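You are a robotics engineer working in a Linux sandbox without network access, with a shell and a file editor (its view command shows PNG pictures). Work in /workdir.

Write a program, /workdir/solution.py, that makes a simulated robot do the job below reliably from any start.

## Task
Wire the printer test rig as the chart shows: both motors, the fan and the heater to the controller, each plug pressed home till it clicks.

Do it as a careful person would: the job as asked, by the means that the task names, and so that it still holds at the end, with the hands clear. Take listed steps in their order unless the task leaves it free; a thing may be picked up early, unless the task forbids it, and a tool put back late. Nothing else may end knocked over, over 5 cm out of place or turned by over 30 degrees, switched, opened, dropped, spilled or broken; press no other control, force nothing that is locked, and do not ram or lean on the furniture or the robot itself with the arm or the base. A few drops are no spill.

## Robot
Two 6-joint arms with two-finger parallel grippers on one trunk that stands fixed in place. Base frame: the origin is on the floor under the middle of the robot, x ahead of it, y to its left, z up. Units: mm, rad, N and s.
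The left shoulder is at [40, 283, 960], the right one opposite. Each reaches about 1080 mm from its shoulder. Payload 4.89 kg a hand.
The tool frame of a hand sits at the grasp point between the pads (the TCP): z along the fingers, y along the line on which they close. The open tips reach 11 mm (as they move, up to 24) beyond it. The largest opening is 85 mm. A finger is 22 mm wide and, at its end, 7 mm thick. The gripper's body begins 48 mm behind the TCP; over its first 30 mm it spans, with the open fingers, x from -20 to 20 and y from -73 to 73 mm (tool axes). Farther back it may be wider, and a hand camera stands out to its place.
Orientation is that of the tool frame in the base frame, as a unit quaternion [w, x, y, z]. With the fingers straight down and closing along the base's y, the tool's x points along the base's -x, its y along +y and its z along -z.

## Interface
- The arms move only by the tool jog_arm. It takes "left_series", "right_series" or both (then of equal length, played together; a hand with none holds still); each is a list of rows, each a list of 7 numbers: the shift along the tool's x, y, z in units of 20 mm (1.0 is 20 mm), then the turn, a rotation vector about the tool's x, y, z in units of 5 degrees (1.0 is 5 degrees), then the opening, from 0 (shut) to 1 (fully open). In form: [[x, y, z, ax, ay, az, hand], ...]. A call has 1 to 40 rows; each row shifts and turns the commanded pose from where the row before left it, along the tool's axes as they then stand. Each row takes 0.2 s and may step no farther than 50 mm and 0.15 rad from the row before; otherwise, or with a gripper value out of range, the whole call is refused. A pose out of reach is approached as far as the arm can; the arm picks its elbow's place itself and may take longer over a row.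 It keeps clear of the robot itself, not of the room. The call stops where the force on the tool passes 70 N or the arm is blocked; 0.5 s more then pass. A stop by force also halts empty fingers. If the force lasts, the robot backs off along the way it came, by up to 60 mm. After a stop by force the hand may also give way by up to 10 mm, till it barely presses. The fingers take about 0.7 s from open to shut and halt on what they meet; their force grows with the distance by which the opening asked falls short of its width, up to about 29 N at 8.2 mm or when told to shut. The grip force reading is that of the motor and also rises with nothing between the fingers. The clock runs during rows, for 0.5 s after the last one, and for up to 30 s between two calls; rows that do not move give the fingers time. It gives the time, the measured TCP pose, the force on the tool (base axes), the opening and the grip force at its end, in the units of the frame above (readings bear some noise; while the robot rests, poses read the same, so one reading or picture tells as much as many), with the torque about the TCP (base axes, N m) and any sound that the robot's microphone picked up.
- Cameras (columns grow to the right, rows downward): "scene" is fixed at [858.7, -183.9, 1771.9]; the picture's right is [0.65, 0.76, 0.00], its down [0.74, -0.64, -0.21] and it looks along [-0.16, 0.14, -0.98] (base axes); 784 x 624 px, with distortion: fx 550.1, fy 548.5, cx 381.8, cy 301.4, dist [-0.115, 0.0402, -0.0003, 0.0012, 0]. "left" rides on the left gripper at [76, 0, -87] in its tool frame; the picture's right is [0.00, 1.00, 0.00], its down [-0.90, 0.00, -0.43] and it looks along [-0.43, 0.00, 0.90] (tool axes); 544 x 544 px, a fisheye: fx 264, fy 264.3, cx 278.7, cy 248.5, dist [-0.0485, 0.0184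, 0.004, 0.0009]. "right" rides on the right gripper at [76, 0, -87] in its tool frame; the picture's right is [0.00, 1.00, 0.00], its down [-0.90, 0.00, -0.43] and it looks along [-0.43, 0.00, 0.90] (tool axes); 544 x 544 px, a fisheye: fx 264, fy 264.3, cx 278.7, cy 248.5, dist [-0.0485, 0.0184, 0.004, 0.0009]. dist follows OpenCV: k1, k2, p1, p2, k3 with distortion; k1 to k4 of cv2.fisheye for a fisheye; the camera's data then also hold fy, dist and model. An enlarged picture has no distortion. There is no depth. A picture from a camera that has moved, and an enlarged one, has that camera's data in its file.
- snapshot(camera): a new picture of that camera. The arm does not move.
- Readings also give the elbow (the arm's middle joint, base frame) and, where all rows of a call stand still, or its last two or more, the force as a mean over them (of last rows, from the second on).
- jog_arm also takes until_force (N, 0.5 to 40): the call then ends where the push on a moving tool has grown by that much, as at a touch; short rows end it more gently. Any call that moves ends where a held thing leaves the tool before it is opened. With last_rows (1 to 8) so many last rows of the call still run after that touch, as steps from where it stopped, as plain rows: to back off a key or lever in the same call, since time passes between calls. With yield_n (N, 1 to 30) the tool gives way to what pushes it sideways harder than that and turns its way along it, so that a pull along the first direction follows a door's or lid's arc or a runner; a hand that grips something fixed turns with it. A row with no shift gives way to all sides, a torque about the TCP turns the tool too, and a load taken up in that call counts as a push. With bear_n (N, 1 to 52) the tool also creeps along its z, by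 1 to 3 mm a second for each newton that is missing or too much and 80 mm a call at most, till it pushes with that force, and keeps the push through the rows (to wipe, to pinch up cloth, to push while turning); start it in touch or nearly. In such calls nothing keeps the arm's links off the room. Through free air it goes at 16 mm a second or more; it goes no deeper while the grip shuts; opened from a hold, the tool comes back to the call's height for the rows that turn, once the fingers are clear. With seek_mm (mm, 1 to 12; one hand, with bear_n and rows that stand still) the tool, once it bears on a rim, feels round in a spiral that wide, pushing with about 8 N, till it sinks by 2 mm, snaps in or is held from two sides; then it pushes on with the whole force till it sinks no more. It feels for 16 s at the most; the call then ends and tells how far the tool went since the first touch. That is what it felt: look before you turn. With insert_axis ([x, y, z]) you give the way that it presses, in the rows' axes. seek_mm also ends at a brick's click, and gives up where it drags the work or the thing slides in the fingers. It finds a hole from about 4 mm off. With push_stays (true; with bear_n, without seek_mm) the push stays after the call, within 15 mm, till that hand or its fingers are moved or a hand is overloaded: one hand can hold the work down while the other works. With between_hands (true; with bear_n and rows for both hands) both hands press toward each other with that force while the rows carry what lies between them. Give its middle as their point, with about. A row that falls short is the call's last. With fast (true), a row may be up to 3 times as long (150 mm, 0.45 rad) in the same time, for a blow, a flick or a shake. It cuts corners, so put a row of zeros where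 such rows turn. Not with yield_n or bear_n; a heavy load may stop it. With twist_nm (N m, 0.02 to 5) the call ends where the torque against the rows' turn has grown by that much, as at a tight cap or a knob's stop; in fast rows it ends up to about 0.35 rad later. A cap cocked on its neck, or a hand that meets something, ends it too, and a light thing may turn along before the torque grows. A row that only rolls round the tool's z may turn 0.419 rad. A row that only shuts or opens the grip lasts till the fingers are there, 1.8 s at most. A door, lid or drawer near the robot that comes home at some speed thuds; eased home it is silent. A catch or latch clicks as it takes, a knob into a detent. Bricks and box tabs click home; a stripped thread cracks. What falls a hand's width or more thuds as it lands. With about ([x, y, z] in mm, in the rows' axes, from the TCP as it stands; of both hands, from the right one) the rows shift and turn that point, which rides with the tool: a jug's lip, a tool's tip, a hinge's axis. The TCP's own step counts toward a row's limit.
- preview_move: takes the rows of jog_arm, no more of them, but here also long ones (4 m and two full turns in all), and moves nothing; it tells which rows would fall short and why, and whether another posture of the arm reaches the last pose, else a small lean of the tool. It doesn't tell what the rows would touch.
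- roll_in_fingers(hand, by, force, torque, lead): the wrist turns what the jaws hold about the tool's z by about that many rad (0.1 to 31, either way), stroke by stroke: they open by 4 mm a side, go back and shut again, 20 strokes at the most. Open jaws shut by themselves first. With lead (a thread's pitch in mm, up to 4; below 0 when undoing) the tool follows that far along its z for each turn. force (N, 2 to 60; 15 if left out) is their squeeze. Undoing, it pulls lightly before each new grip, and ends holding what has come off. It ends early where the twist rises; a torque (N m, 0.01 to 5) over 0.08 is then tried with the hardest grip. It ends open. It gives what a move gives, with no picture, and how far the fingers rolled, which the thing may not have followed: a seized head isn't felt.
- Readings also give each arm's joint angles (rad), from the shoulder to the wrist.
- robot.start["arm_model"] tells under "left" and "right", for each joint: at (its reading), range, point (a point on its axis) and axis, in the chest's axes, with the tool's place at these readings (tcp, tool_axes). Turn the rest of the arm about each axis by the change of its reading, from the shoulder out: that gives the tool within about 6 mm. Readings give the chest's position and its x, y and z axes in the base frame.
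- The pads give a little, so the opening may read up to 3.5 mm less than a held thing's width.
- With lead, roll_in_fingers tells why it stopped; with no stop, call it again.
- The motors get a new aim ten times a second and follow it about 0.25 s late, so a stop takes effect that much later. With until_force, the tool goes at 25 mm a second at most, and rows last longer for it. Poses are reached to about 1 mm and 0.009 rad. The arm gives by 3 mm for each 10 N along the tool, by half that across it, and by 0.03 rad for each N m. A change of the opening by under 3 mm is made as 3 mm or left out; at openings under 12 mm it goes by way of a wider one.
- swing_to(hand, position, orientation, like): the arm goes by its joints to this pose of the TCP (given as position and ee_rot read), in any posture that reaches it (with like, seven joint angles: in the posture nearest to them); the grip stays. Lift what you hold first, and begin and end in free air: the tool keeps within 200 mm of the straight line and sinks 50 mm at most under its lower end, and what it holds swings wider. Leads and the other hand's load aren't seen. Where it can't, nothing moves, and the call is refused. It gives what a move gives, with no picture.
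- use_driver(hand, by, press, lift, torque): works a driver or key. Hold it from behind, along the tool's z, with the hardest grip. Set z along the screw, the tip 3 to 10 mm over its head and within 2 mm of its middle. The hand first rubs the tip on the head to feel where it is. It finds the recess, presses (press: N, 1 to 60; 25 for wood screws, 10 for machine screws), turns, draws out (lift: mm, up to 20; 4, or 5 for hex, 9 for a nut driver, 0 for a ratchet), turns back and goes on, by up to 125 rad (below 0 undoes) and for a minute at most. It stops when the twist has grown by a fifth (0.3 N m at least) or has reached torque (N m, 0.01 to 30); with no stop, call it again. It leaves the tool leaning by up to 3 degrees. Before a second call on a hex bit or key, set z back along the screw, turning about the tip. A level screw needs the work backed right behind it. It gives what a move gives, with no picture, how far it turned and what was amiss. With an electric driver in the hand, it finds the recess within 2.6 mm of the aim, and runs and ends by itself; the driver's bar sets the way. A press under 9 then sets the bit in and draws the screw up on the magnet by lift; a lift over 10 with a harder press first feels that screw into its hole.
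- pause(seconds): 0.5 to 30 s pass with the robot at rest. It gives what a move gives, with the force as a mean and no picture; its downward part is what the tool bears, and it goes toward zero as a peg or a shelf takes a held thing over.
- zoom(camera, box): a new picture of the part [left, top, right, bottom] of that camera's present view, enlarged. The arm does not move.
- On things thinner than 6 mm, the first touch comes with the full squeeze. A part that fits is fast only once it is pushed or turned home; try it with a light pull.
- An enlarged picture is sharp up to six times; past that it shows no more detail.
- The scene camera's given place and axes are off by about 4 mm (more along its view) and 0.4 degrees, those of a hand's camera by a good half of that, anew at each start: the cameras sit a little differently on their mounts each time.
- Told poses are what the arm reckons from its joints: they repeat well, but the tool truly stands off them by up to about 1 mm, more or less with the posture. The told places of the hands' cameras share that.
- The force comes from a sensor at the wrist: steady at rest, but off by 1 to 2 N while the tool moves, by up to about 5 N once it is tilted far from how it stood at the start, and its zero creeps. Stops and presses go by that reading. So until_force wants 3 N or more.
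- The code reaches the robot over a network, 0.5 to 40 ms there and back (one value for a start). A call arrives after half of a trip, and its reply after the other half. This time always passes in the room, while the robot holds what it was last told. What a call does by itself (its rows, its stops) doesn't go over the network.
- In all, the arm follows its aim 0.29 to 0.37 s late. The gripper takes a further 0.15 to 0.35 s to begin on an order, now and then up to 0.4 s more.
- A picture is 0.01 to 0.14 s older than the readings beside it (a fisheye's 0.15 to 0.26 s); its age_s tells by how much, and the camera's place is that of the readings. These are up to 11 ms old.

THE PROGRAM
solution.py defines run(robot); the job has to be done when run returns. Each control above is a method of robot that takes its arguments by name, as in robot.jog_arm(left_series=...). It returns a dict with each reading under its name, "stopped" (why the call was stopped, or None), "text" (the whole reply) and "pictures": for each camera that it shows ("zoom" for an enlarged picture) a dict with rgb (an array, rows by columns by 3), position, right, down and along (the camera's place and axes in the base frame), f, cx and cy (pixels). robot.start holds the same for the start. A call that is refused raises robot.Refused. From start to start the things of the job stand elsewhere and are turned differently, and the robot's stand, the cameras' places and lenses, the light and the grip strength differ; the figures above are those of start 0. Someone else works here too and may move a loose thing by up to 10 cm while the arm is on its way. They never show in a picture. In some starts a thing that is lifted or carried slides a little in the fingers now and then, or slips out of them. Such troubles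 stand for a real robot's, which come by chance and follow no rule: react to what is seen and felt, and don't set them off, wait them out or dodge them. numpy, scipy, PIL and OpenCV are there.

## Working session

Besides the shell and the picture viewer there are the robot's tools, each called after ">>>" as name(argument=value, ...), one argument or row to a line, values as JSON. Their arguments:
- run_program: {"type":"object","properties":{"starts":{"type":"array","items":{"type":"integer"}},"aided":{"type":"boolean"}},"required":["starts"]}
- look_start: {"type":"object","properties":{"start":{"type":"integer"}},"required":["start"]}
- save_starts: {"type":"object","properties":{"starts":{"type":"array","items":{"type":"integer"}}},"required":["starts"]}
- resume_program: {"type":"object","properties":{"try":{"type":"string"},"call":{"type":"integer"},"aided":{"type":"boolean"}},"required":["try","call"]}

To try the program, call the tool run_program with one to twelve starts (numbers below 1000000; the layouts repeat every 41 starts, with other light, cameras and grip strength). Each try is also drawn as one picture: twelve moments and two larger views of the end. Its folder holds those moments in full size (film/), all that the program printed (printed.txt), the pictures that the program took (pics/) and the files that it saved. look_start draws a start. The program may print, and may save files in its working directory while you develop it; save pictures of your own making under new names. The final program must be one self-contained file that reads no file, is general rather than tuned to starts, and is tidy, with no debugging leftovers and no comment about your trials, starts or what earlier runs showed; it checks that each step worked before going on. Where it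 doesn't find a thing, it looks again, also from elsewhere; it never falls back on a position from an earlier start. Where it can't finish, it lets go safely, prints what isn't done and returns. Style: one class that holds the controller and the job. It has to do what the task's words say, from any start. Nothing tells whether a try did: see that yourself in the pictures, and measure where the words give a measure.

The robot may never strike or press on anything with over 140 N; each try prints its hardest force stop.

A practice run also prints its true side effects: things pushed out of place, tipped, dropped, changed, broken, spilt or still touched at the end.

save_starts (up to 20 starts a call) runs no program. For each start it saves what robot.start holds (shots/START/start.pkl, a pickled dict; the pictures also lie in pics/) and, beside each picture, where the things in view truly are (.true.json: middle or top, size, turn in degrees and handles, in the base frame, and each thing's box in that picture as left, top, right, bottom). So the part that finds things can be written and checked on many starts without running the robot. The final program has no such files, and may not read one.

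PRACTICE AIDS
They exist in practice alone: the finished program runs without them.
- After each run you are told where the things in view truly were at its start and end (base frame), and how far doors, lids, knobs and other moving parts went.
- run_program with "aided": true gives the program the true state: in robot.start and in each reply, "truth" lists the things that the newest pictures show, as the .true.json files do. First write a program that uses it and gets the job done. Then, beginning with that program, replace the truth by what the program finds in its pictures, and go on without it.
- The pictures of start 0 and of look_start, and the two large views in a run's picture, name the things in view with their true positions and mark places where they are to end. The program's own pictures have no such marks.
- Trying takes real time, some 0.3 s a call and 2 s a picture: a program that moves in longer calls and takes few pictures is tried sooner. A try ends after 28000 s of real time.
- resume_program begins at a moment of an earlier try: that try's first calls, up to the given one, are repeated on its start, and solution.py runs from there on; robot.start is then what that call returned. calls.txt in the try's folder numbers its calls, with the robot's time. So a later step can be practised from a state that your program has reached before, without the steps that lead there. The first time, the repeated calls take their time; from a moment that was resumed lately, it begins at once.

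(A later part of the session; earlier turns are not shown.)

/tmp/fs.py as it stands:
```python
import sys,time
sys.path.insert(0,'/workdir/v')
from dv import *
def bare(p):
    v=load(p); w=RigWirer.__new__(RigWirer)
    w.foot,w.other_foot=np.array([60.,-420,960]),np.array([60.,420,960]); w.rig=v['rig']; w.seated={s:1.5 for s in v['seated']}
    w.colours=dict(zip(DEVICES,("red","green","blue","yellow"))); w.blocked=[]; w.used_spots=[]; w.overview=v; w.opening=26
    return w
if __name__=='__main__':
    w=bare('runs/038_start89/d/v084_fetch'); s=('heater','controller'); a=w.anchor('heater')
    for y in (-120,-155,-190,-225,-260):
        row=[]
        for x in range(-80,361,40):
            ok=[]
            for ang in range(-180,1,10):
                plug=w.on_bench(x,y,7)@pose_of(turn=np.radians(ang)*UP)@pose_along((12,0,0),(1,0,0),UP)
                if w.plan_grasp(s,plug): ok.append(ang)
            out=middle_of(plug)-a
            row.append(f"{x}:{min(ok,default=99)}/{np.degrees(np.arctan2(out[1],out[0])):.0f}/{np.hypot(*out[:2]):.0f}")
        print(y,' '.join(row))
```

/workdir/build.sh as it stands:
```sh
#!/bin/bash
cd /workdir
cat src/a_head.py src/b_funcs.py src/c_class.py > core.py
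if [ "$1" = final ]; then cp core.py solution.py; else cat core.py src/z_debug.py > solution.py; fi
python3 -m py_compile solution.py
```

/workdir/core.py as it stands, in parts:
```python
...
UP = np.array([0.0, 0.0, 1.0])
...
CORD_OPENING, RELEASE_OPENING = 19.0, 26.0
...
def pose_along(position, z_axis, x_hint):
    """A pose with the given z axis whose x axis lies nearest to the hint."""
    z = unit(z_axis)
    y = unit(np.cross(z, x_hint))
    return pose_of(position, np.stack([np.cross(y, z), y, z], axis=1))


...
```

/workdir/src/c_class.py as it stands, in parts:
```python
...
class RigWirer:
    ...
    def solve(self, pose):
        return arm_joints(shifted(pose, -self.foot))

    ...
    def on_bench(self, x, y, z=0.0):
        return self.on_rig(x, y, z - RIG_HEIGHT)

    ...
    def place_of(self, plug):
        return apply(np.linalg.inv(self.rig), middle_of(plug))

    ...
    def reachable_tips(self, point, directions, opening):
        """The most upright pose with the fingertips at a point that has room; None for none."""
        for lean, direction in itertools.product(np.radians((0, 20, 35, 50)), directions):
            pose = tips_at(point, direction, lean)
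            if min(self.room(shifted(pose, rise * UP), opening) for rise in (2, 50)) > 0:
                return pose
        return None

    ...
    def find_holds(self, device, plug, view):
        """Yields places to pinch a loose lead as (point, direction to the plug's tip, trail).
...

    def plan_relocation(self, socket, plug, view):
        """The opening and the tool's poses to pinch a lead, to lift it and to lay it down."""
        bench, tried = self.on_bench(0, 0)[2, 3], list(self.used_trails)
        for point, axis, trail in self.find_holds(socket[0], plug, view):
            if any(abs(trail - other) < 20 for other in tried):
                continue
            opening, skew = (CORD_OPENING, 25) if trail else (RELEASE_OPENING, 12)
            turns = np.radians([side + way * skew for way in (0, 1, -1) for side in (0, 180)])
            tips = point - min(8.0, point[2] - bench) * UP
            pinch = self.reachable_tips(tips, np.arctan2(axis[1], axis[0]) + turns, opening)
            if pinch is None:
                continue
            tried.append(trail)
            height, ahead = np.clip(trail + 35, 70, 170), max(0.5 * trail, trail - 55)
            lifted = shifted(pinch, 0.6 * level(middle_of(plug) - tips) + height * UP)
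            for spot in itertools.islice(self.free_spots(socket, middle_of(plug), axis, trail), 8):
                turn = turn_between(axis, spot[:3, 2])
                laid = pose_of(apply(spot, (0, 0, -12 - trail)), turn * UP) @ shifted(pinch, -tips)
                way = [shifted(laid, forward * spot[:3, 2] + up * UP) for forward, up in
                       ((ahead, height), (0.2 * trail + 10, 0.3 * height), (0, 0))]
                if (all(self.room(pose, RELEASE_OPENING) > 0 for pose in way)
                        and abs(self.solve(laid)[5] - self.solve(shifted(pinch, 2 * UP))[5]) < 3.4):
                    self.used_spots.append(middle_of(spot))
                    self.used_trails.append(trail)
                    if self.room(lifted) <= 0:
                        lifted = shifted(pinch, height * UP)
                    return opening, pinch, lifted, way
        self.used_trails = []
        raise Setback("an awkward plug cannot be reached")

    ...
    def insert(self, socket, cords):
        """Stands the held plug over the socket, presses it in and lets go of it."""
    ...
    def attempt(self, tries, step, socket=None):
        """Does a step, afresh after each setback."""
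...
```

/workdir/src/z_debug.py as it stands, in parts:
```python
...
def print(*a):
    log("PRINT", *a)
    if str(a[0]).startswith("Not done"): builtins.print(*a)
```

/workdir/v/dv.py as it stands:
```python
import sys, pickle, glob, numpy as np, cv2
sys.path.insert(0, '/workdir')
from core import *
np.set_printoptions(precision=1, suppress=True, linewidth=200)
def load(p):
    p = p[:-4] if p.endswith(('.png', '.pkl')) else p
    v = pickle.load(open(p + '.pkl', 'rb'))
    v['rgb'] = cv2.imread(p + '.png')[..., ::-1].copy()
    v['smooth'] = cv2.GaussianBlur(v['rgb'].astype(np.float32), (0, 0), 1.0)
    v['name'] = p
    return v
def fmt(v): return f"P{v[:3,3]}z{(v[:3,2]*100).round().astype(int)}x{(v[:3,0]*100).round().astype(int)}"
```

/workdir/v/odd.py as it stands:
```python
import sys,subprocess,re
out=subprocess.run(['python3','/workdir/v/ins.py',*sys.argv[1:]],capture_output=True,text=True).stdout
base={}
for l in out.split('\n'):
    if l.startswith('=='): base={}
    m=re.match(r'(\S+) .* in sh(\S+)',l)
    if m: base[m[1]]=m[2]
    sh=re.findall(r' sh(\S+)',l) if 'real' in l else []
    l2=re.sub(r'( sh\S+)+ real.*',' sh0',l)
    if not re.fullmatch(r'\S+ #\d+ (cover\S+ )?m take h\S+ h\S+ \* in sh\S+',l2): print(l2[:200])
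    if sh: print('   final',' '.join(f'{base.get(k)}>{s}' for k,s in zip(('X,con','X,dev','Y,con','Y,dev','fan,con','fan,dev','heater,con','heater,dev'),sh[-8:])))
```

```bash
cd /workdir && python3 - <<'E'
p='src/c_class.py'; s=open(p).read()
old=s[s.index('    def plan_relocation(self'):s.index('            height, ahead = np.clip(trail + 35')]
new='''    def pinches(self, device, plug, view):
        """Yields ways to pinch a loose lead as (opening, tool's pose, fingertips, axis, trail).

        The lead comes to run along the pads, on that axis. Pinches far askew to it come last.
        """
        bench = self.on_bench(0, 0)[2, 3]
        for holds, askew in zip(itertools.tee(self.find_holds(device, plug, view)), (False, True)):
            for point, axis, trail in holds:
                opening, skew = (CORD_OPENING, 25) if trail else (RELEASE_OPENING, 12)
                opening, skews = (opening + 12, (40, -40)) if askew else (opening, (0, skew, -skew))
                turns = np.radians([side + skew for skew in skews for side in (0, 180)])
                tips = point - min(8.0, point[2] - bench) * UP
                pinch = self.reachable_tips(tips, np.arctan2(axis[1], axis[0]) + turns, opening)
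                if pinch is not None:
                    along = np.cross(UP, pinch[:3, 1])
                    yield opening, pinch, tips, np.sign(along @ axis) * along, trail

    def plan_relocation(self, socket, plug, view):
        """The opening and the tool's poses to pinch a lead, to lift it and to lay it down."""
        tried = list(self.used_trails)
        for opening, pinch, tips, axis, trail in self.pinches(socket[0], plug, view):
            if any(abs(trail - other) < 20 for other in tried):
                continue
            tried.append(trail)
'''
s=s.replace(old,new); open(p,'w').write(s)
E
./build.sh; cat > /tmp/t174.py <<'E'
import sys; sys.path.insert(0,'/tmp')
from fs import *
d='runs/043_start174/d/'
for ov,me,pics,p,z in (('v075_fetch','v076_measure',('077','078','079'),(923,94.1,747),(59,-81,0)),('v088_fetch','v089_measure',('090','091','092'),(905,95.3,747),(29,-96,0)),('v088_fetch','v089_measure',('090','091','092'),(906,96.3,747),(29,-96,0))):
    w=bare(d+ov); w.used_trails=[]; it=iter([load(d+f'v{x}_plan_relocation') for x in pics])
    w.aim=lambda *a: None; w.look=lambda *a: next(it)
    plug=pose_along(p,z,UP); sock=('heater','controller'); t=time.time()
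    o,pinch,lifted,way=w.plan_relocation(sock,plug,load(d+me))
    print(o,w.used_trails,pinch[:3,3].round(),pinch[:3,2].round(2),w.solve(pinch),w.place_of(way[2]).round(),time.time()-t)
E
python3 /tmp/t174.py; python3 /tmp/pr.py runs/043_start1{27,30,33,71,74}; sed -n 50,76p src/b_funcs.py
```

```text
38.0 [0.0] [915.  93. 766.] [ 0.1  0.8 -0.6] [0.2 1.5 0.4 2.2 0.7 2. ] [  40. -211.   -1.] 1.2851448059082031
26.0 [0.0] [902.  96. 766.] [-0.1  0.8 -0.6] [0.2 1.5 0.2 1.9 0.7 1.8] [  40. -211.   -1.] 1.0741407871246338
38.0 [0.0] [901. 103. 768.] [ 0.2  0.5 -0.8] [0.3 1.3 0.6 2.4 1.1 2.4] [  40. -202.    3.] 1.1836135387420654
043_start127 ('fan', 'controller') rig [631.  82.] old dir -60 at [ 159. -153.] | trail 90 spot [ 200. -225.] dir -60 out -78 0.4s
043_start130 ('fan', 'controller') rig [680. 182.] old dir -60 at [  31. -140.] | trail 99 spot [  80. -225.] dir -60 out -107 0.5s
043_start130 ('heater', 'controller') rig [680. 182.] old dir -90 at [  -5. -110.] | trail 57 spot [ 120. -225.] dir -60 out -117 2.1s
043_start133 ('heater', 'device') rig [680. 181.] old dir 120 at [ 113. -247.] | trail 91 spot [ 280. -190.] dir 30 out 0 0.6s
043_start133 ('heater', 'controller') rig [680. 181.] old dir -150 at [  39. -167.] | trail 45 spot [   0. -190.] dir -150 out -141 0.7s
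043_start171 ('fan', 'controller') rig [680. 181.] old dir -60 at [  59. -189.] | trail 42 spot [  80. -225.] dir -60 out -107 0.5s
043_start171 ('heater', 'controller') rig [680. 181.] old dir -90 at [  35. -142.] | trail 54 spot [  40. -190.] dir -90 out -136 0.8s
043_start174 ('heater', 'device') rig [680. 182.] old dir -30 at [ 150. -150.] | trail 89 spot [ 280. -190.] dir 30 out 0 0.6s
043_start174 ('heater', 'controller') rig [680. 182.] old dir 0 at  | an awkward plug cannot be reached 0.7s
043_start174 ('heater', 'controller') rig [680. 182.] old dir -90 at [  45. -159.] | trail 70 spot [  40. -190.] dir -90 out -136 1.0s
043_start174 ('heater', 'controller') rig [680. 182.] old dir 0 at  | an awkward plug cannot be reached 0.7s
043_start174 ('heater', 'controller') rig [680. 182.] old dir 0 at  | an awkward plug cannot be reached 0.7s
043_start174 ('heater', 'controller') rig [680. 182.] old dir 0 at  | an awkward plug cannot be reached 0.7s
043_start174 ('heater', 'controller') rig [680. 182.] old dir 0 at  | an awkward plug cannot be reached 0.7s
043_start174 ('heater', 'controller') rig [680. 182.] old dir 0 at  | an awkward plug cannot be reached 0.7s
043_start174 ('heater', 'controller') rig [680. 182.] old dir 0 at  | an awkward plug cannot be reached 0.7s
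043_start174 ('heater', 'controller') rig [680. 182.] old dir -90 at [  -2. -166.] | an awkward plug cannot be reached 0.6s
    """Which of a grid of base frame points show a lead of one of the colours."""
    return np.any([narrow_things(view, points, colour_mask(view, colour)) > 0.5
                   for colour in colours], 0)


def carve(views, points, colours):
    """Those of a grid of base frame points at which all views show a lead of the colours."""
    return points[np.all([leads_at(view, points, colours) for view in views], 0)]


def cord_holds(cord, others, plug_middle):
    """Places to pinch a cord, best first, as (point, direction to the plug, trail).

    The trail is the length of cord from the point to the plug's middle. Pieces of the cord
    between which it is hidden are joined by their shortest links.
    """
    cord = cord[::1 + len(cord) // 1500]
    distances, leads, holds = cdist(cord, cord), np.vstack([cord, others]), []
    links = np.maximum(distances * (distances < 8), minimum_spanning_tree(distances).toarray())
    first = np.linalg.norm(cord - plug_middle, axis=1)
    along = first.min() + dijkstra(links, directed=False, indices=first.argmin())
    for index in np.flatnonzero((along > 40) & (along < 230))[::3]:
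        near = distances[index] < 9
        point = cord[near].mean(0)
        toward = (along[near].mean() - along[near]) @ (cord[near] - point)
        if near.sum() < 8 or abs(toward[2]) >= np.hypot(*toward[:2]):
            continue
```

```bash
cd /workdir && cat v/harness.py; sed -n 340,347p runs/043_start174/calls.txt | cut -c1-160; grep -n "v074\|v073" runs/043_start174/log.txt
```

```text
# usage: harness.py view.pkl opening < body   -> appends a resume harness to the debug solution
import sys, pickle, subprocess, textwrap
v=pickle.load(open(sys.argv[1],'rb'))
blob=pickle.dumps({k:v[k] for k in ('told','pose','white','rig','seated')})
subprocess.run(['/workdir/build.sh'])
open('/workdir/solution.py','a').write(f'''
BLOB={blob!r}
def run(robot):
    robot = Spy(robot)
    v = pickle.loads(BLOB)
    w = RigWirer.__new__(RigWirer)
    w.robot, w.setbacks, w.sounds, w.opening, w.steady = robot, (Setback, robot.Refused), [], {sys.argv[2]}, False
    w.call("pause", seconds=0.5)
    w.foot, w.other_foot = np.array([60., -420., 960.]), np.array([60., 420., 960.])
    w.lens = robot.snapshot(camera="right")["pictures"]["right"]
    w.mount = np.linalg.inv(w.tool()) @ w.told_pose(w.lens)
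    w.mount_error, w.white, w.rig = np.linalg.inv(v["told"]) @ v["pose"], v["white"], v["rig"]
    w.colours = dict(zip(DEVICES, ("red", "green", "blue", "yellow")))
    w.seated, w.pressed = {{s: 1.5 for s in v["seated"]}}, set()
    w.blocked, w.used_spots, w.used_trails, w.overview, w.awkward, w.kind, w.gripped, w.held, w.crosswise = [], [], [], None, False, None, None, None, False
'''+textwrap.indent(sys.stdin.read(),'    '))
340 540.7 s jog_arm
341 542.0 s jog_arm
342 543.0 s pause
343 543.1 s zoom
344 545.7 s jog_arm
345 546.7 s pause
346 546.8 s zoom
347 548.7 s jog_arm
523:    pic v073_standing_height
529:    pic v074_cords_on
```

```bash
cd /workdir && python3 v/harness.py runs/043_start174/d/v074_cords_on.pkl 26 <<'E'
w.attempt(6, w.connect, ("heater", "controller"))
E
```

```text
(no output)
```

>>> resume_program(
  try="043_start174",
  call=343,
  aided=true,
)

```text
start 174: the program ran to its end; ended at 717 s after 99 calls; force stops 0; side effects: none; picture: runs/044_start174/film.png
truly, at the start (base frame, mm): red lead middle [478.0, -34.0, 743.0]; red plug middle [369.0, -63.0, 747.0], turned 3.0 degrees; red plug middle [366.0, -19.0, 747.0], turned 12.0 degrees; green lead middle [591.0, 97.0, 743.0]; green plug middle [503.0, 33.0, 747.0], turned 28.0 degrees; green plug middle [479.0, 70.0, 747.0], turned 68.0 degrees; blue lead middle [843.0, 2.0, 742.0]; blue plug middle [943.0, -47.0, 746.0], turned 124.0 degrees; blue plug middle [954.0, -4.0, 746.0], turned 171.0 degrees; yellow lead middle [923.0, 110.0, 743.0]; yellow plug middle [1007.0, 126.0, 746.0], turned -13.0 degrees; yellow plug middle [1014.0, 169.0, 746.0], turned -102.0 degrees; wiring chart middle [773.0, 440.0, 873.0], turned -6.0 degrees
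truly, at the end (base frame, mm): red lead middle [541.0, 192.0, 885.0]; red plug middle [620.0, 182.0, 790.0], turned 0.0 degrees; red plug middle [445.0, 182.0, 790.0], turned 0.0 degrees; green lead middle [605.0, 237.0, 815.0]; green plug middle [660.0, 182.0, 790.0], turned 179.0 degrees; green plug middle [530.0, 182.0, 790.0], turned 0.0 degrees; blue lead middle [758.0, 241.0, 817.0]; blue plug middle [700.0, 182.0, 792.0], turned -151.0 degrees; blue plug middle [830.0, 182.0, 792.0], turned -89.0 degrees; yellow lead middle [836.0, 175.0, 818.0]; yellow plug middle [915.0, 181.0, 792.0], turned 65.0 degrees; yellow plug middle [740.0, 182.0, 792.0], turned -90.0 degrees; wiring chart middle [773.0, 440.0, 873.0], turned -6.0 degrees
```

```bash
cd /workdir && python3 v/ins.py runs/044_*; grep -A32 "^< plan_relocation" runs/044_start174/log.txt | cut -c1-190 | head -120
```

```text
== runs/044_start174
heater,con #1 m RELOCATE#10 !'the plug lay awkwardly and was moved')
heater,con #30 m RELOCATE#39 !'the plug lay awkwardly and was moved')
heater,con #59 m take h017:.57 h018:.70 * in sh1.03
< plan_relocation [38.00,P[915.   92.3 765.8]z[  5  76 -64]x[ 4 64 77],P[915.   92.3 835.8]z[  5  76 -64]x[ 4 64 77],[P[719.7 -19.4 841.7]z[  0  77 -64]x[ 0 64 77],P[719.7 -29.4 792.7]z[  0 
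    20 t571.4 P[914.7  92.3 816. ]z[  5  76 -64]x[ 5 64 77] F [-2.3  1.2 -1. ] w 38.4 0.1 
    21 t572.7 P[915.2  91.4 771.3]z[  5  76 -64]x[ 4 64 77] F [-2.3  1.8 -1. ] w 38.4 0.0 
    22 t574.5 P[915.5  92.  763.9]z[  5  76 -64]x[ 4 64 76] F [-1.7  1.2 -1. ] w 38.4 0.0 {'until_force': 3}
    23 t576.6 P[915.5  91.9 764.9]z[  5  76 -64]x[ 4 64 77] F [-1.6  1.4  1.3] w 12.5 38.9 
    24 t580.1 P[914.7  93.1 834.4]z[  5  76 -64]x[ 4 64 76] F [-2.3  0.8 -1.7] w 12.5 38.3 {'until_force': 6}
    25 t589.8 P[720.  -20.  841.4]z[  0  76 -64]x[ 0 64 76] F [-1.8  2.  -1.4] w 12.5 38.4 {'until_force': 7}
    26 t593.4 P[719.3 -19.7 771.9]z[  0  77 -64]x[ 0 64 77] F [-2.1  1.7 -1.3] w 12.5 38.7 {'until_force': 6}
    27 t595.2 P[719.3 -19.6 771.9]z[  0  77 -64]x[ 0 64 77] F [-2.1  1.8 -1.3] w 26.0 0.0 
    28 t596.3 P[719.4 -19.6 841.6]z[  0  77 -64]x[ 0 64 77] F [-1.9  1.3 -1.9] w 26.0 0.0 
! fetch Setback('the plug lay awkwardly and was moved')
! connect Setback('the plug lay awkwardly and was moved')
PRINT heater controller: the plug lay awkwardly and was moved
> recover [heater,controller] #28
    29 t597.7 P[719.4 -19.6 841.6]z[  0  77 -64]x[ 0 64 77] F [-1.7  1.8 -2.1] w 26.0 0.1 
    30 t599.2 P[719.9 -19.4 911.6]z[  0  77 -64]x[ 0 64 77] F [-1.7  1.6 -1.5] w 26.0 0.1 
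> connect [heater,controller] #30
    31 t606.9 P[743.6 200.  935.5]z[  3  13 -99]x[-25 -96 -14] F [-0.6  0.9 -0.2] w 26.0 0.0 
> cords_on [heater,controller] #31
    pic v007_cords_on
< cords_on 0 0
> fetch [heater,controller] #33
    34 t610.0 P[840.9  51.5 997.8]z[ 15   9 -98]x[   0 -100   -9] F [-0.7  0.5 -0.9] w 26.0 0.1 
    pic v008_fetch
> measure heater P[725.4  20.7 747.9]z[-87 -50   0]x[  0   0 100] #36
    37 t613.7 P[756.4  38.4 882.1]z[ 12   8 -99]x[-86 -50 -14] F [-0.3  0.1  0.4] w 26.0 0.1 
    pic v009_measure
< fit_plug [P[724.   21.3 747. ]z[-89 -45   0]x[  0   0 100],0.98]
< measure [P[724.   21.3 747. ]z[-89 -45   0]x[  0   0 100],{..}]
< finger_room [45.00,45.00]
> relocate [heater,controller] P[724.   21.3 747. ]z[-89 -45   0]x[  0   0 100] {..} #39
> plan_relocation [heater,controller] P[724.   21.3 747. ]z[-89 -45   0]x[  0   0 100] {..} #39
< finger_room [45.00,45.00]
--
< plan_relocation [19.00,P[763.4  50.5 764.9]z[   0    0 -100]x[-23 -97   0],P[746.2  36.2 842.6]z[   0    0 -100]x[-23 -97   0],[P[679.8  48.3 849.6]z[   0    0 -100]x[   0 -100    0],P[679
    49 t630.2 P[763.4  49.8 814.6]z[   1   -1 -100]x[-23 -97   0] F [-1.1  0.9  0.3] w 18.8 0.0 
    50 t631.5 P[763.7  51.4 771.3]z[  -1    0 -100]x[-23 -97   0] F [-1.1  0.5 -0.3] w 18.8 0.0 
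    51 t633.3 P[763.2  49.9 764.2]z[   0    0 -100]x[-24 -97   0] F [-0.6  0.5  2. ] w 19.2 0.1 {'until_force': 3}
    52 t635.4 P[762.9  50.  764.1]z[   0    0 -100]x[-24 -97   0] F [-1.3  0.   3.8] w 2.0 39.3 
    53 t639.5 P[747.4  35.6 841.2]z[   0    0 -100]x[-23 -97   0] F [-0.2  0.8 -0.8] w 2.0 38.9 {'until_force': 6}
    54 t642.9 P[679.5  48.2 850. ]z[   0    0 -100]x[   0 -100    0] F [ 0.1  0.6 -0.7] w 2.0 38.5 {'until_force': 7}
    55 t646.9 P[679.4  69.2 771.5]z[   0    0 -100]x[   0 -100    0] F [-0.5  0.5 -0.4] w 2.0 38.8 {'until_force': 6}
    56 t648.8 P[679.5  69.2 771.6]z[  -1    0 -100]x[   1 -100    0] F [-0.5  0.7 -0.5] w 26.0 0.1 
    57 t649.9 P[679.4  68.8 841.3]z[  -1    0 -100]x[   1 -100    0] F [-0.4  0.6 -0.8] w 26.0 0.0 
! fetch Setback('the plug lay awkwardly and was moved')
! connect Setback('the plug lay awkwardly and was moved')
PRINT heater controller: the plug lay awkwardly and was moved
> recover [heater,controller] #57
    58 t651.3 P[679.3  69.  841.4]z[  -1    0 -100]x[   1 -100    0] F [-0.7  0.4 -0.7] w 26.0 0.0 
    59 t652.8 P[678.8  69.3 911.6]z[  -1    0 -100]x[   1 -100    0] F [-0.8  0.4 -0.9] w 26.0 0.1 
> connect [heater,controller] #59
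    60 t654.9 P[744.9 199.8 935.3]z[  4  13 -99]x[-26 -96 -14] F [-0.9  0.8 -0.6] w 26.0 0.1 
> cords_on [heater,controller] #60
    pic v013_cords_on
< cords_on 0 0
> fetch [heater,controller] #62
    63 t657.9 P[840.1  53.  998.5]z[ 15   9 -98]x[   0 -100   -9] F [-1.3  0.6 -0.8] w 26.0 0.0 
    pic v014_fetch
> measure heater P[668.   66.7 747.9]z[-91 -42   0]x[  0   0 100] #65
    66 t661.9 P[700.6  82.2 883.3]z[ 12   6 -99]x[-90 -42 -14] F [-0.1  0.6 -0.4] w 26.0 0.0 
    pic v015_measure
< fit_plug [P[666.3  67.4 747. ]z[-92 -39   0]x[  0   0 100],0.97]
< measure [P[666.3  67.4 747. ]z[-92 -39   0]x[  0   0 100],{..}]
< finger_room [45.00,45.00]
< plan_grasp [P[688.9  77.  768.8]z[-39 -17 -91]x[-83 -36  42],P[13.1  0.  30.2]z[91  0 42]x[ 42   0 -91],21.00]
> take heater P[666.3  67.4 747. ]z[-92 -39   0]x[  0   0 100] [P[688.9  77.  768.8]z[-39 -17 -91]x[-83 -36  42],P[13.1  0.  30.2]z[91  0 42]x[ 42   0 -91],21.00] #68
    69 t665.4 P[688.3  76.8 799.3]z[-39 -16 -91]x[-83 -36  42] F [-0.1  1.   0.6] w 21.1 0.1 
```

```bash
cd /workdir && ./build.sh && grep -l "no longer where" runs/0[34]*/log.txt; awk 'length>100' core.py
```

```text
(no output)
```

>>> run_program(
  starts=[138,139,140,141,142,164,165,166,167,170,215,212],
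  aided=true,
)

```text
start 138: the program ran to its end; ended at 633 s after 402 calls; force stops 0; side effects: none; picture: runs/045_start138/film.png
truly, at the start (base frame, mm): red lead middle [359.0, -1.0, 743.0]; red plug middle [249.0, -27.0, 747.0], turned 5.0 degrees; red plug middle [248.0, 17.0, 747.0], turned 9.0 degrees; green lead middle [343.0, 32.0, 746.0]; green plug middle [272.0, 62.0, 747.0], turned 128.0 degrees; green plug middle [264.0, 105.0, 747.0], turned 101.0 degrees; blue lead middle [787.0, -201.0, 742.0]; blue plug middle [896.0, -179.0, 746.0], turned -86.0 degrees; blue plug middle [879.0, -138.0, 746.0], turned -99.0 degrees; yellow lead middle [846.0, -58.0, 742.0]; yellow plug middle [956.0, -72.0, 746.0], turned -160.0 degrees; yellow plug middle [953.0, -28.0, 746.0], turned 179.0 degrees; wiring chart middle [678.0, 341.0, 873.0], turned -3.0 degrees
truly, at the end (base frame, mm): red lead middle [500.0, 83.0, 807.0]; red plug middle [570.0, 82.0, 791.0], turned 180.0 degrees; red plug middle [395.0, 82.0, 790.0], turned 0.0 degrees; green lead middle [563.0, 124.0, 815.0]; green plug middle [610.0, 81.0, 791.0], turned 180.0 degrees; green plug middle [480.0, 82.0, 791.0], turned -1.0 degrees; blue lead middle [740.0, 64.0, 807.0]; blue plug middle [650.0, 82.0, 792.0], turned -150.0 degrees; blue plug middle [780.0, 82.0, 792.0], turned -90.0 degrees; yellow lead middle [776.0, 137.0, 831.0]; yellow plug middle [690.0, 81.0, 792.0], turned 180.0 degrees; yellow plug middle [865.0, 82.0, 792.0], turned -90.0 degrees

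start 139: the program ran to its end; ended at 605 s after 390 calls; force stops 0; side effects: none; picture: runs/045_start139/film.png
truly, at the start (base frame, mm): red lead middle [454.0, -242.0, 743.0]; red plug middle [341.0, -250.0, 747.0], turned -8.0 degrees; red plug middle [346.0, -206.0, 747.0], turned 1.0 degrees; green lead middle [331.0, -7.0, 743.0]; green plug middle [260.0, 32.0, 747.0], turned -27.0 degrees; green plug middle [259.0, 76.0, 747.0], turned 53.0 degrees; blue lead middle [722.0, -188.0, 742.0]; blue plug middle [825.0, -230.0, 746.0], turned 127.0 degrees; blue plug middle [833.0, -187.0, 746.0], turned 174.0 degrees; yellow lead middle [743.0, -98.0, 742.0]; yellow plug middle [854.0, -101.0, 746.0], turned -154.0 degrees; yellow plug middle [847.0, -57.0, 746.0], turned -176.0 degrees; wiring chart middle [610.0, 286.0, 873.0], turned -4.0 degrees
truly, at the end (base frame, mm): red lead middle [507.0, 54.0, 813.0]; red plug middle [570.0, 32.0, 790.0], turned 0.0 degrees; red plug middle [395.0, 32.0, 790.0], turned 0.0 degrees; green lead middle [556.0, 76.0, 817.0]; green plug middle [610.0, 32.0, 791.0], turned 179.0 degrees; green plug middle [480.0, 32.0, 791.0], turned 1.0 degrees; blue lead middle [707.0, 92.0, 827.0]; blue plug middle [650.0, 31.0, 792.0], turned -138.0 degrees; blue plug middle [780.0, 32.0, 792.0], turned -88.0 degrees; yellow lead middle [777.0, 87.0, 856.0]; yellow plug middle [690.0, 32.0, 792.0], turned -150.0 degrees; yellow plug middle [865.0, 32.0, 792.0], turned -90.0 degrees

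start 140: the program ran to its end; ended at 590 s after 374 calls; force stops 0; side effects: none; picture: runs/045_start140/film.png
truly, at the start (base frame, mm): red lead middle [425.0, -105.0, 743.0]; red plug middle [316.0, -128.0, 747.0], turned 2.0 degrees; red plug middle [313.0, -84.0, 747.0], turned 20.0 degrees; green lead middle [543.0, -68.0, 743.0]; green plug middle [430.0, -70.0, 747.0], turned -18.0 degrees; green plug middle [438.0, -27.0, 747.0], turned 0.0 degrees; blue lead middle [877.0, -133.0, 742.0]; blue plug middle [989.0, -125.0, 746.0], turned 153.0 degrees; blue plug middle [977.0, -83.0, 746.0], turned -160.0 degrees; yellow lead middle [846.0, 18.0, 742.0]; yellow plug middle [934.0, -22.0, 746.0], turned 74.0 degrees; yellow plug middle [960.0, 13.0, 746.0], turned -156.0 degrees; wiring chart middle [568.0, 345.0, 873.0], turned 5.0 degrees
truly, at the end (base frame, mm): red lead middle [506.0, 109.0, 840.0]; red plug middle [570.0, 82.0, 790.0], turned 0.0 degrees; red plug middle [395.0, 82.0, 791.0], turned 0.0 degrees; green lead middle [559.0, 127.0, 871.0]; green plug middle [610.0, 82.0, 790.0], turned 1.0 degrees; green plug middle [480.0, 82.0, 790.0], turned 1.0 degrees; blue lead middle [737.0, 61.0, 804.0]; blue plug middle [650.0, 82.0, 792.0], turned -147.0 degrees; blue plug middle [780.0, 82.0, 792.0], turned -95.0 degrees; yellow lead middle [764.0, 137.0, 831.0]; yellow plug middle [690.0, 82.0, 792.0], turned -150.0 degrees; yellow plug middle [865.0, 82.0, 792.0], turned -87.0 degrees

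start 141: the program ran to its end; ended at 634 s after 422 calls; force stops 0; side effects: none; picture: runs/045_start141/film.png
truly, at the start (base frame, mm): red lead middle [452.0, -158.0, 743.0]; red plug middle [340.0, -142.0, 747.0], turned -20.0 degrees; red plug middle [355.0, -100.0, 747.0], turned -11.0 degrees; green lead middle [444.0, 6.0, 743.0]; green plug middle [341.0, -37.0, 747.0], turned 12.0 degrees; green plug middle [330.0, 5.0, 747.0], turned 32.0 degrees; blue lead middle [849.0, -140.0, 743.0]; blue plug middle [960.0, -145.0, 746.0], turned -100.0 degrees; blue plug middle [953.0, -102.0, 746.0], turned 127.0 degrees; yellow lead middle [751.0, -126.0, 742.0]; yellow plug middle [862.0, -120.0, 746.0], turned -155.0 degrees; yellow plug middle [851.0, -78.0, 746.0], turned -171.0 degrees; wiring chart middle [530.0, 332.0, 873.0], turned -3.0 degrees
truly, at the end (base frame, mm): red lead middle [505.0, 109.0, 826.0]; red plug middle [570.0, 82.0, 790.0], turned 0.0 degrees; red plug middle [395.0, 82.0, 790.0], turned 0.0 degrees; green lead middle [571.0, 136.0, 837.0]; green plug middle [610.0, 82.0, 790.0], turned 0.0 degrees; green plug middle [480.0, 82.0, 791.0], turned 1.0 degrees; blue lead middle [702.0, 139.0, 823.0]; blue plug middle [650.0, 82.0, 792.0], turned -149.0 degrees; blue plug middle [780.0, 82.0, 792.0], turned -85.0 degrees; yellow lead middle [770.0, 100.0, 809.0]; yellow plug middle [690.0, 81.0, 792.0], turned -151.0 degrees; yellow plug middle [865.0, 82.0, 792.0], turned -66.0 degrees

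start 142: the program ran to its end; ended at 641 s after 406 calls; force stops 0; side effects: none; picture: runs/045_start142/film.png
truly, at the start (base frame, mm): red lead middle [554.0, -115.0, 743.0]; red plug middle [443.0, -139.0, 747.0], turned 1.0 degrees; red plug middle [443.0, -95.0, 747.0], turned 10.0 degrees; green lead middle [391.0, 21.0, 743.0]; green plug middle [296.0, -4.0, 747.0], turned 12.0 degrees; green plug middle [276.0, 35.0, 747.0], turned 101.0 degrees; blue lead middle [781.0, -176.0, 742.0]; blue plug middle [889.0, -148.0, 746.0], turned 164.0 degrees; blue plug middle [869.0, -108.0, 746.0], turned -149.0 degrees; yellow lead middle [854.0, 11.0, 742.0]; yellow plug middle [962.0, -11.0, 746.0], turned 163.0 degrees; yellow plug middle [963.0, 33.0, 746.0], turned -145.0 degrees; wiring chart middle [664.0, 337.0, 873.0], turned 2.0 degrees
truly, at the end (base frame, mm): red lead middle [525.0, 78.0, 815.0]; red plug middle [570.0, 82.0, 790.0], turned 0.0 degrees; red plug middle [395.0, 82.0, 791.0], turned 0.0 degrees; green lead middle [586.0, 71.0, 812.0]; green plug middle [610.0, 82.0, 790.0], turned 1.0 degrees; green plug middle [480.0, 82.0, 791.0], turned 1.0 degrees; blue lead middle [736.0, 55.0, 800.0]; blue plug middle [651.0, 82.0, 793.0], turned -152.0 degrees; blue plug middle [780.0, 82.0, 792.0], turned -91.0 degrees; yellow lead middle [768.0, 65.0, 810.0]; yellow plug middle [690.0, 81.0, 792.0], turned -151.0 degrees; yellow plug middle [865.0, 81.0, 792.0], turned -89.0 degrees

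start 164: the program ran to its end; ended at 628 s after 401 calls; force stops 0; side effects: none; picture: runs/045_start164/film.png
truly, at the start (base frame, mm): red lead middle [513.0, -173.0, 743.0]; red plug middle [400.0, -163.0, 747.0], turned -17.0 degrees; red plug middle [413.0, -121.0, 747.0], turned -8.0 degrees; green lead middle [443.0, -4.0, 743.0]; green plug middle [344.0, -58.0, 747.0], turned 16.0 degrees; green plug middle [330.0, -16.0, 747.0], turned -179.0 degrees; blue lead middle [909.0, -168.0, 742.0]; blue plug middle [1019.0, -149.0, 746.0], turned 159.0 degrees; blue plug middle [1003.0, -108.0, 746.0], turned -154.0 degrees; yellow lead middle [920.0, -49.0, 742.0]; yellow plug middle [1027.0, -19.0, 746.0], turned -137.0 degrees; yellow plug middle [1007.0, 20.0, 746.0], turned -159.0 degrees; wiring chart middle [617.0, 342.0, 873.0], turned 4.0 degrees
truly, at the end (base frame, mm): red lead middle [541.0, 94.0, 884.0]; red plug middle [620.0, 82.0, 790.0], turned 0.0 degrees; red plug middle [445.0, 82.0, 790.0], turned 0.0 degrees; green lead middle [604.0, 134.0, 816.0]; green plug middle [660.0, 82.0, 790.0], turned -180.0 degrees; green plug middle [530.0, 82.0, 790.0], turned 0.0 degrees; blue lead middle [775.0, 53.0, 794.0]; blue plug middle [700.0, 81.0, 792.0], turned -130.0 degrees; blue plug middle [830.0, 82.0, 792.0], turned -106.0 degrees; yellow lead middle [844.0, 46.0, 809.0]; yellow plug middle [740.0, 81.0, 792.0], turned 179.0 degrees; yellow plug middle [915.0, 81.0, 792.0], turned -102.0 degrees

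start 165: the program ran to its end; ended at 584 s after 371 calls; force stops 0; side effects: none; picture: runs/045_start165/film.png
truly, at the start (base frame, mm): red lead middle [461.0, -211.0, 743.0]; red plug middle [371.0, -269.0, 747.0], turned 26.0 degrees; red plug middle [347.0, -232.0, 747.0], turned 73.0 degrees; green lead middle [576.0, -178.0, 743.0]; green plug middle [469.0, -142.0, 747.0], turned -39.0 degrees; green plug middle [492.0, -104.0, 747.0], turned -20.0 degrees; blue lead middle [850.0, -268.0, 742.0]; blue plug middle [961.0, -273.0, 746.0], turned 147.0 degrees; blue plug middle [955.0, -230.0, 746.0], turned -166.0 degrees; yellow lead middle [836.0, -108.0, 742.0]; yellow plug middle [933.0, -163.0, 746.0], turned 178.0 degrees; yellow plug middle [947.0, -121.0, 746.0], turned 156.0 degrees; wiring chart middle [709.0, 233.0, 873.0], turned 2.0 degrees
truly, at the end (base frame, mm): red lead middle [562.0, 7.0, 855.0]; red plug middle [620.0, -18.0, 790.0], turned 0.0 degrees; red plug middle [445.0, -18.0, 791.0], turned 0.0 degrees; green lead middle [603.0, 29.0, 874.0]; green plug middle [660.0, -18.0, 790.0], turned 0.0 degrees; green plug middle [530.0, -18.0, 791.0], turned 0.0 degrees; blue lead middle [786.0, -35.0, 797.0]; blue plug middle [700.0, -18.0, 792.0], turned -150.0 degrees; blue plug middle [830.0, -18.0, 792.0], turned -95.0 degrees; yellow lead middle [837.0, -18.0, 801.0]; yellow plug middle [740.0, -18.0, 792.0], turned -136.0 degrees; yellow plug middle [915.0, -18.0, 792.0], turned -90.0 degrees

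start 166: the program ran to its end; ended at 581 s after 371 calls; force stops 0; side effects: none; picture: runs/045_start166/film.png
truly, at the start (base frame, mm): red lead middle [366.0, -177.0, 743.0]; red plug middle [261.0, -136.0, 747.0], turned -32.0 degrees; red plug middle [285.0, -99.0, 747.0], turned -24.0 degrees; green lead middle [502.0, 1.0, 743.0]; green plug middle [405.0, -52.0, 747.0], turned 19.0 degrees; green plug middle [387.0, -12.0, 747.0], turned 46.0 degrees; blue lead middle [880.0, -94.0, 742.0]; blue plug middle [971.0, -157.0, 746.0], turned 147.0 degrees; blue plug middle [989.0, -119.0, 746.0], turned -44.0 degrees; yellow lead middle [885.0, -47.0, 744.0]; yellow plug middle [998.0, -32.0, 746.0], turned 22.0 degrees; yellow plug middle [978.0, 9.0, 746.0], turned 142.0 degrees; wiring chart middle [613.0, 334.0, 873.0], turned -1.0 degrees
truly, at the end (base frame, mm): red lead middle [490.0, 74.0, 885.0]; red plug middle [570.0, 82.0, 790.0], turned 0.0 degrees; red plug middle [395.0, 82.0, 791.0], turned 0.0 degrees; green lead middle [554.0, 137.0, 814.0]; green plug middle [610.0, 82.0, 791.0], turned 180.0 degrees; green plug middle [480.0, 82.0, 790.0], turned 0.0 degrees; blue lead middle [707.0, 139.0, 816.0]; blue plug middle [650.0, 82.0, 792.0], turned -151.0 degrees; blue plug middle [780.0, 82.0, 792.0], turned -90.0 degrees; yellow lead middle [761.0, 81.0, 804.0]; yellow plug middle [690.0, 82.0, 792.0], turned -150.0 degrees; yellow plug middle [866.0, 81.0, 793.0], turned -86.0 degrees

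start 167: the program ran to its end; ended at 665 s after 407 calls; force stops 0; side effects: none; picture: runs/045_start167/film.png
truly, at the start (base frame, mm): red lead middle [450.0, -98.0, 743.0]; red plug middle [357.0, -163.0, 747.0], turned 23.0 degrees; red plug middle [340.0, -122.0, 747.0], turned 32.0 degrees; green lead middle [339.0, 33.0, 743.0]; green plug middle [271.0, 71.0, 747.0], turned -22.0 degrees; green plug middle [267.0, 115.0, 747.0], turned 85.0 degrees; blue lead middle [794.0, -188.0, 742.0]; blue plug middle [905.0, -189.0, 746.0], turned 149.0 degrees; blue plug middle [897.0, -146.0, 746.0], turned -164.0 degrees; yellow lead middle [737.0, -68.0, 742.0]; yellow plug middle [848.0, -54.0, 746.0], turned -145.0 degrees; yellow plug middle [834.0, -12.0, 746.0], turned -167.0 degrees; wiring chart middle [710.0, 331.0, 873.0], turned -2.0 degrees
truly, at the end (base frame, mm): red lead middle [507.0, 105.0, 812.0]; red plug middle [570.0, 82.0, 791.0], turned 0.0 degrees; red plug middle [395.0, 82.0, 790.0], turned 0.0 degrees; green lead middle [558.0, 126.0, 815.0]; green plug middle [610.0, 82.0, 791.0], turned -180.0 degrees; green plug middle [480.0, 82.0, 791.0], turned 0.0 degrees; blue lead middle [739.0, 62.0, 807.0]; blue plug middle [650.0, 82.0, 792.0], turned -151.0 degrees; blue plug middle [780.0, 82.0, 792.0], turned -93.0 degrees; yellow lead middle [776.0, 133.0, 859.0]; yellow plug middle [690.0, 81.0, 793.0], turned -162.0 degrees; yellow plug middle [865.0, 82.0, 792.0], turned -86.0 degrees

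start 170: the program ran to its end; ended at 800 s after 503 calls; force stops 0; side effects: none; picture: runs/045_start170/film.png
truly, at the start (base frame, mm): red lead middle [583.0, -127.0, 743.0]; red plug middle [484.0, -180.0, 747.0], turned 16.0 degrees; red plug middle [471.0, -138.0, 747.0], turned 25.0 degrees; green lead middle [455.0, 21.0, 743.0]; green plug middle [364.0, -3.0, 747.0], turned 13.0 degrees; green plug middle [342.0, 35.0, 747.0], turned 70.0 degrees; blue lead middle [810.0, -175.0, 742.0]; blue plug middle [920.0, -194.0, 746.0], turned 139.0 degrees; blue plug middle [919.0, -150.0, 746.0], turned -174.0 degrees; yellow lead middle [791.0, -97.0, 742.0]; yellow plug middle [895.0, -58.0, 746.0], turned -132.0 degrees; yellow plug middle [872.0, -21.0, 746.0], turned -154.0 degrees; wiring chart middle [717.0, 328.0, 873.0], turned 1.0 degrees
truly, at the end (base frame, mm): red lead middle [574.0, 79.0, 814.0]; red plug middle [620.0, 82.0, 790.0], turned 0.0 degrees; red plug middle [445.0, 82.0, 790.0], turned 0.0 degrees; green lead middle [636.0, 78.0, 816.0]; green plug middle [660.0, 82.0, 790.0], turned 0.0 degrees; green plug middle [530.0, 82.0, 791.0], turned 0.0 degrees; blue lead middle [757.0, 140.0, 816.0]; blue plug middle [700.0, 82.0, 792.0], turned -150.0 degrees; blue plug middle [830.0, 82.0, 792.0], turned -85.0 degrees; yellow lead middle [852.0, 65.0, 801.0]; yellow plug middle [740.0, 82.0, 792.0], turned 149.0 degrees; yellow plug middle [915.0, 82.0, 792.0], turned -100.0 degrees

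start 215: the program ran to its end; ended at 1058 s after 645 calls; force stops 0; side effects: none; picture: runs/045_start215/film.png
truly, at the start (base frame, mm): red lead middle [478.0, -34.0, 743.0]; red plug middle [369.0, -63.0, 747.0], turned 3.0 degrees; red plug middle [366.0, -19.0, 747.0], turned 12.0 degrees; green lead middle [591.0, 97.0, 743.0]; green plug middle [503.0, 33.0, 747.0], turned 28.0 degrees; green plug middle [479.0, 70.0, 747.0], turned 68.0 degrees; blue lead middle [843.0, 2.0, 742.0]; blue plug middle [943.0, -47.0, 746.0], turned 124.0 degrees; blue plug middle [954.0, -4.0, 746.0], turned 171.0 degrees; yellow lead middle [923.0, 110.0, 743.0]; yellow plug middle [1007.0, 126.0, 746.0], turned -13.0 degrees; yellow plug middle [1014.0, 169.0, 746.0], turned -102.0 degrees; wiring chart middle [773.0, 440.0, 873.0], turned -6.0 degrees
truly, at the end (base frame, mm): red lead middle [554.0, 209.0, 830.0]; red plug middle [620.0, 182.0, 790.0], turned 1.0 degrees; red plug middle [445.0, 182.0, 790.0], turned 0.0 degrees; green lead middle [611.0, 206.0, 881.0]; green plug middle [660.0, 182.0, 790.0], turned -1.0 degrees; green plug middle [530.0, 182.0, 790.0], turned -1.0 degrees; blue lead middle [758.0, 240.0, 817.0]; blue plug middle [700.0, 182.0, 792.0], turned -150.0 degrees; blue plug middle [830.0, 182.0, 792.0], turned -89.0 degrees; yellow lead middle [805.0, 200.0, 843.0]; yellow plug middle [915.0, 181.0, 792.0], turned -81.0 degrees; yellow plug middle [740.0, 182.0, 792.0], turned -38.0 degrees

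start 212: the program ran to its end; ended at 685 s after 436 calls; force stops 0; side effects: none; picture: runs/045_start212/film.png
truly, at the start (base frame, mm): red lead middle [518.0, -13.0, 744.0]; red plug middle [405.0, -25.0, 747.0], turned 25.0 degrees; red plug middle [409.0, 19.0, 748.0], turned -5.0 degrees; green lead middle [430.0, 51.0, 743.0]; green plug middle [318.0, 65.0, 747.0], turned -44.0 degrees; green plug middle [331.0, 107.0, 747.0], turned -7.0 degrees; blue lead middle [758.0, 23.0, 742.0]; blue plug middle [860.0, -22.0, 746.0], turned 126.0 degrees; blue plug middle [870.0, 21.0, 746.0], turned -118.0 degrees; yellow lead middle [892.0, 35.0, 742.0]; yellow plug middle [993.0, -20.0, 746.0], turned 129.0 degrees; yellow plug middle [990.0, 24.0, 746.0], turned -128.0 degrees; wiring chart middle [568.0, 457.0, 873.0], turned -1.0 degrees
truly, at the end (base frame, mm): red lead middle [556.0, 208.0, 823.0]; red plug middle [620.0, 182.0, 791.0], turned 1.0 degrees; red plug middle [445.0, 182.0, 790.0], turned 0.0 degrees; green lead middle [622.0, 235.0, 826.0]; green plug middle [660.0, 182.0, 790.0], turned 0.0 degrees; green plug middle [530.0, 182.0, 790.0], turned -1.0 degrees; blue lead middle [757.0, 239.0, 833.0]; blue plug middle [830.0, 182.0, 792.0], turned -90.0 degrees; blue plug middle [700.0, 181.0, 792.0], turned 32.0 degrees; yellow lead middle [820.0, 190.0, 819.0]; yellow plug middle [740.0, 181.0, 792.0], turned -149.0 degrees; yellow plug middle [915.0, 182.0, 792.0], turned -130.0 degrees
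```

```bash
cd /workdir && cp -r src backup/src_045; python3 v/odd.py runs/045_* | grep -v final; python3 /tmp/rel.py runs/045_* | grep ^045
```

```text
== runs/045_start138
Y,con #69 m RELOCATE#78 !'the plug lay awkwardly and was moved')
Y,con #98 m take h029:.56x h030:.56x SWEEP@031 * in sh0.13
heater,con #338 m take h077:.60 SWEEP@077 h078:.55 SWEEP@079 * in sh0
== runs/045_start139
Y,dev #29 m take h015:.66 h016:.72 twT in PRESS_FROM_BEHIND#69 * in sh-0.4
== runs/045_start140
X,con #150 m take h039:.64 h040:.63 SWEEP@041 * in sh0.23
heater,con #310 m take h071:.63 SWEEP@071 h072:.66 SWEEP@073 * in sh0
== runs/045_start141
fan,con #229 m RELOCATE#238 !'the plug lay awkwardly and was moved')
heater,con #337 m take h077:.64 !'the arm was stopped: stopped in row 7 (right hand): the held thing left the tool;
== runs/045_start142
Y,con #69 m take h023:.64 h024:.59 !'the hand has no room at the socket') LAY_DOWN#94
X,con #178 m take h046:.63 SWEEP@046 h047:.65 SWEEP@048 * in sh0.12
fan,con #258 m take h062:.64 SWEEP@062 h063:.65 SWEEP@064 * in sh0.73
heater,con #336 m take h078:.61 SWEEP@078 h079:.67 SWEEP@080 * in sh0
== runs/045_start164
heater,con #307 m RELOCATE#316 !'the plug lay awkwardly and was moved')
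heater,con #336 m take h077:.56 SWEEP@077 h078:.56 SWEEP@079 * in sh0
== runs/045_start165
X,con #149 m take h039:.61 h040:.65 SWEEP@041 * in sh-0.1
heater,con #307 m take h071:.64 SWEEP@071 h072:.63 SWEEP@073 * in sh0
== runs/045_start166
== runs/045_start167
Y,con #69 m RELOCATE#78 !'the plug lay awkwardly and was moved')
Y,con #98 m take h029:.56x h030:.59x SWEEP@031 * in sh0.08
heater,con #342 m take h078:.59 SWEEP@078 h079:.60 SWEEP@080 * in sh0
== runs/045_start170
Y,con #72 m take h024:.62 h025:.60 !'the hand has no room at the socket') LAY_DOWN#97
Y,con #101 m take h031:.58x !'the plug sits badly in the fingers') LAY_DOWN#120
Y,con #124 m take h036:.64x !'the plug sits badly in the fingers') LAY_DOWN#143
Y,con #147 m take h041:.62x !'the plug sits badly in the fingers') LAY_DOWN#166
X,con #250 m take h062:.68 SWEEP@062 h063:.65 SWEEP@064 * in sh-0.1
fan,con #331 m take h078:.60 SWEEP@078 h079:.63 SWEEP@080 * in sh0.23
heater,con #410 m RELOCATE#419 !'the plug lay awkwardly and was moved')
== runs/045_start212
fan,dev #191 m m take h048:.59 h049:.68 * in sh0.42
fan,con #234 m RELOCATE#243 !'the plug lay awkwardly and was moved')
heater,con #343 m RELOCATE#352 !'the plug lay awkwardly and was moved')
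== runs/045_start215
heater,dev #270 m m RELOCATE#282 !'the plug lay awkwardly and was moved')
heater,dev #302 m m RELOCATE#314 !'the plug lay awkwardly and was moved')
heater,dev #334 m m RELOCATE#349 !'the plug lay awkwardly and was moved')
heater,dev #369 m m RELOCATE#381 !'the plug lay awkwardly and was moved')
heater,dev #401 m m RELOCATE#416 !'the plug lay awkwardly and was moved')
heater,dev #436 m m RELOCATE#448 !'the plug lay awkwardly and was moved')
heater,con #468 !'no clear way for the arm')
heater,con #470 !'no clear way for the arm')
heater,con #472 !'no clear way for the arm')
heater,con #474 !'no clear way for the arm')
heater,con #476 !'no clear way for the arm')
heater,con #478 !'no clear way for the arm') sh0.56 sh0.23 sh0.44 sh0.12 sh1.11 sh0.83
heater,dev #498 m take h113:.49 h114:.56 SWEEP@115 RIM h116:.55 SWEEP@117 * in sh0.64
heater,con #549 m m RELOCATE#561 !'the plug lay awkwardly and was moved')

045_start138 Y mo con trail   42 before  -162 plan  -150 got  -147 outward  -125 dist  239 | want-out   -26 got-out   -22 err     3 [-286. -197.] take 
045_start141 fan con trail   79 before   -44 plan   -30 got   -40 outward   -49 dist  206 | want-out    19 got-out    10 err   -10 [ 284. -156.] take 
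045_start164 heat con trail   60 before    -8 plan   -60 got   -41 outward  -113 dist  245 | want-out    53 got-out    72 err    20 [ 140. -226.] take 
045_start167 Y mo con trail   49 before  -177 plan  -150 got  -158 outward  -131 dist  212 | want-out   -19 got-out   -27 err    -8 [-289. -160.] take 
045_start170 heat con trail   41 before  -105 plan   -90 got   -96 outward  -117 dist  260 | want-out    27 got-out    21 err    -7 [ 117. -232.] take 
045_start212 fan con trail   45 before   -13 plan   -60 got   -85 outward  -108 dist  240 | want-out    48 got-out    23 err   -25 [  77. -229.] take 
045_start212 heat con trail   41 before   -55 plan   -90 got  -121 outward  -131 dist  315 | want-out    41 got-out    10 err   -31 [  28. -238.] take 
045_start215 heat dev trail   99 before    -9 plan    30 got   -33 outward   nan dist  nan | want-out   nan got-out   nan err   -63 [ 278. -228.] relo 
045_start215 heat dev trail   75 before   -33 plan   150 got   155 outward   nan dist  nan | want-out   nan got-out   nan err     5 [  82. -172.] relo 
045_start215 heat dev trail   45 before   155 plan   -60 got  -136 outward   nan dist  nan | want-out   nan got-out   nan err   -76 [ 153. -202.] relo 
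045_start215 heat dev trail  121 before  -136 plan   -60 got   -77 outward   nan dist  nan | want-out   nan got-out   nan err   -17 [ 116. -178.] relo 
045_start215 heat dev trail  144 before   -77 plan   -60 got  -109 outward   nan dist  nan | want-out   nan got-out   nan err   -49 [  57. -220.] relo 
045_start215 heat dev trail  177 before  -109 plan  -150 got  -175 outward   nan dist  nan | want-out   nan got-out   nan err   -25 [  23. -197.] take 
045_start215 heat con trail   51 before  -156 plan   -90 got   162 outward  -150 dist  262 | want-out    60 got-out   -47 err  -108 [   7. -130.] take 
```

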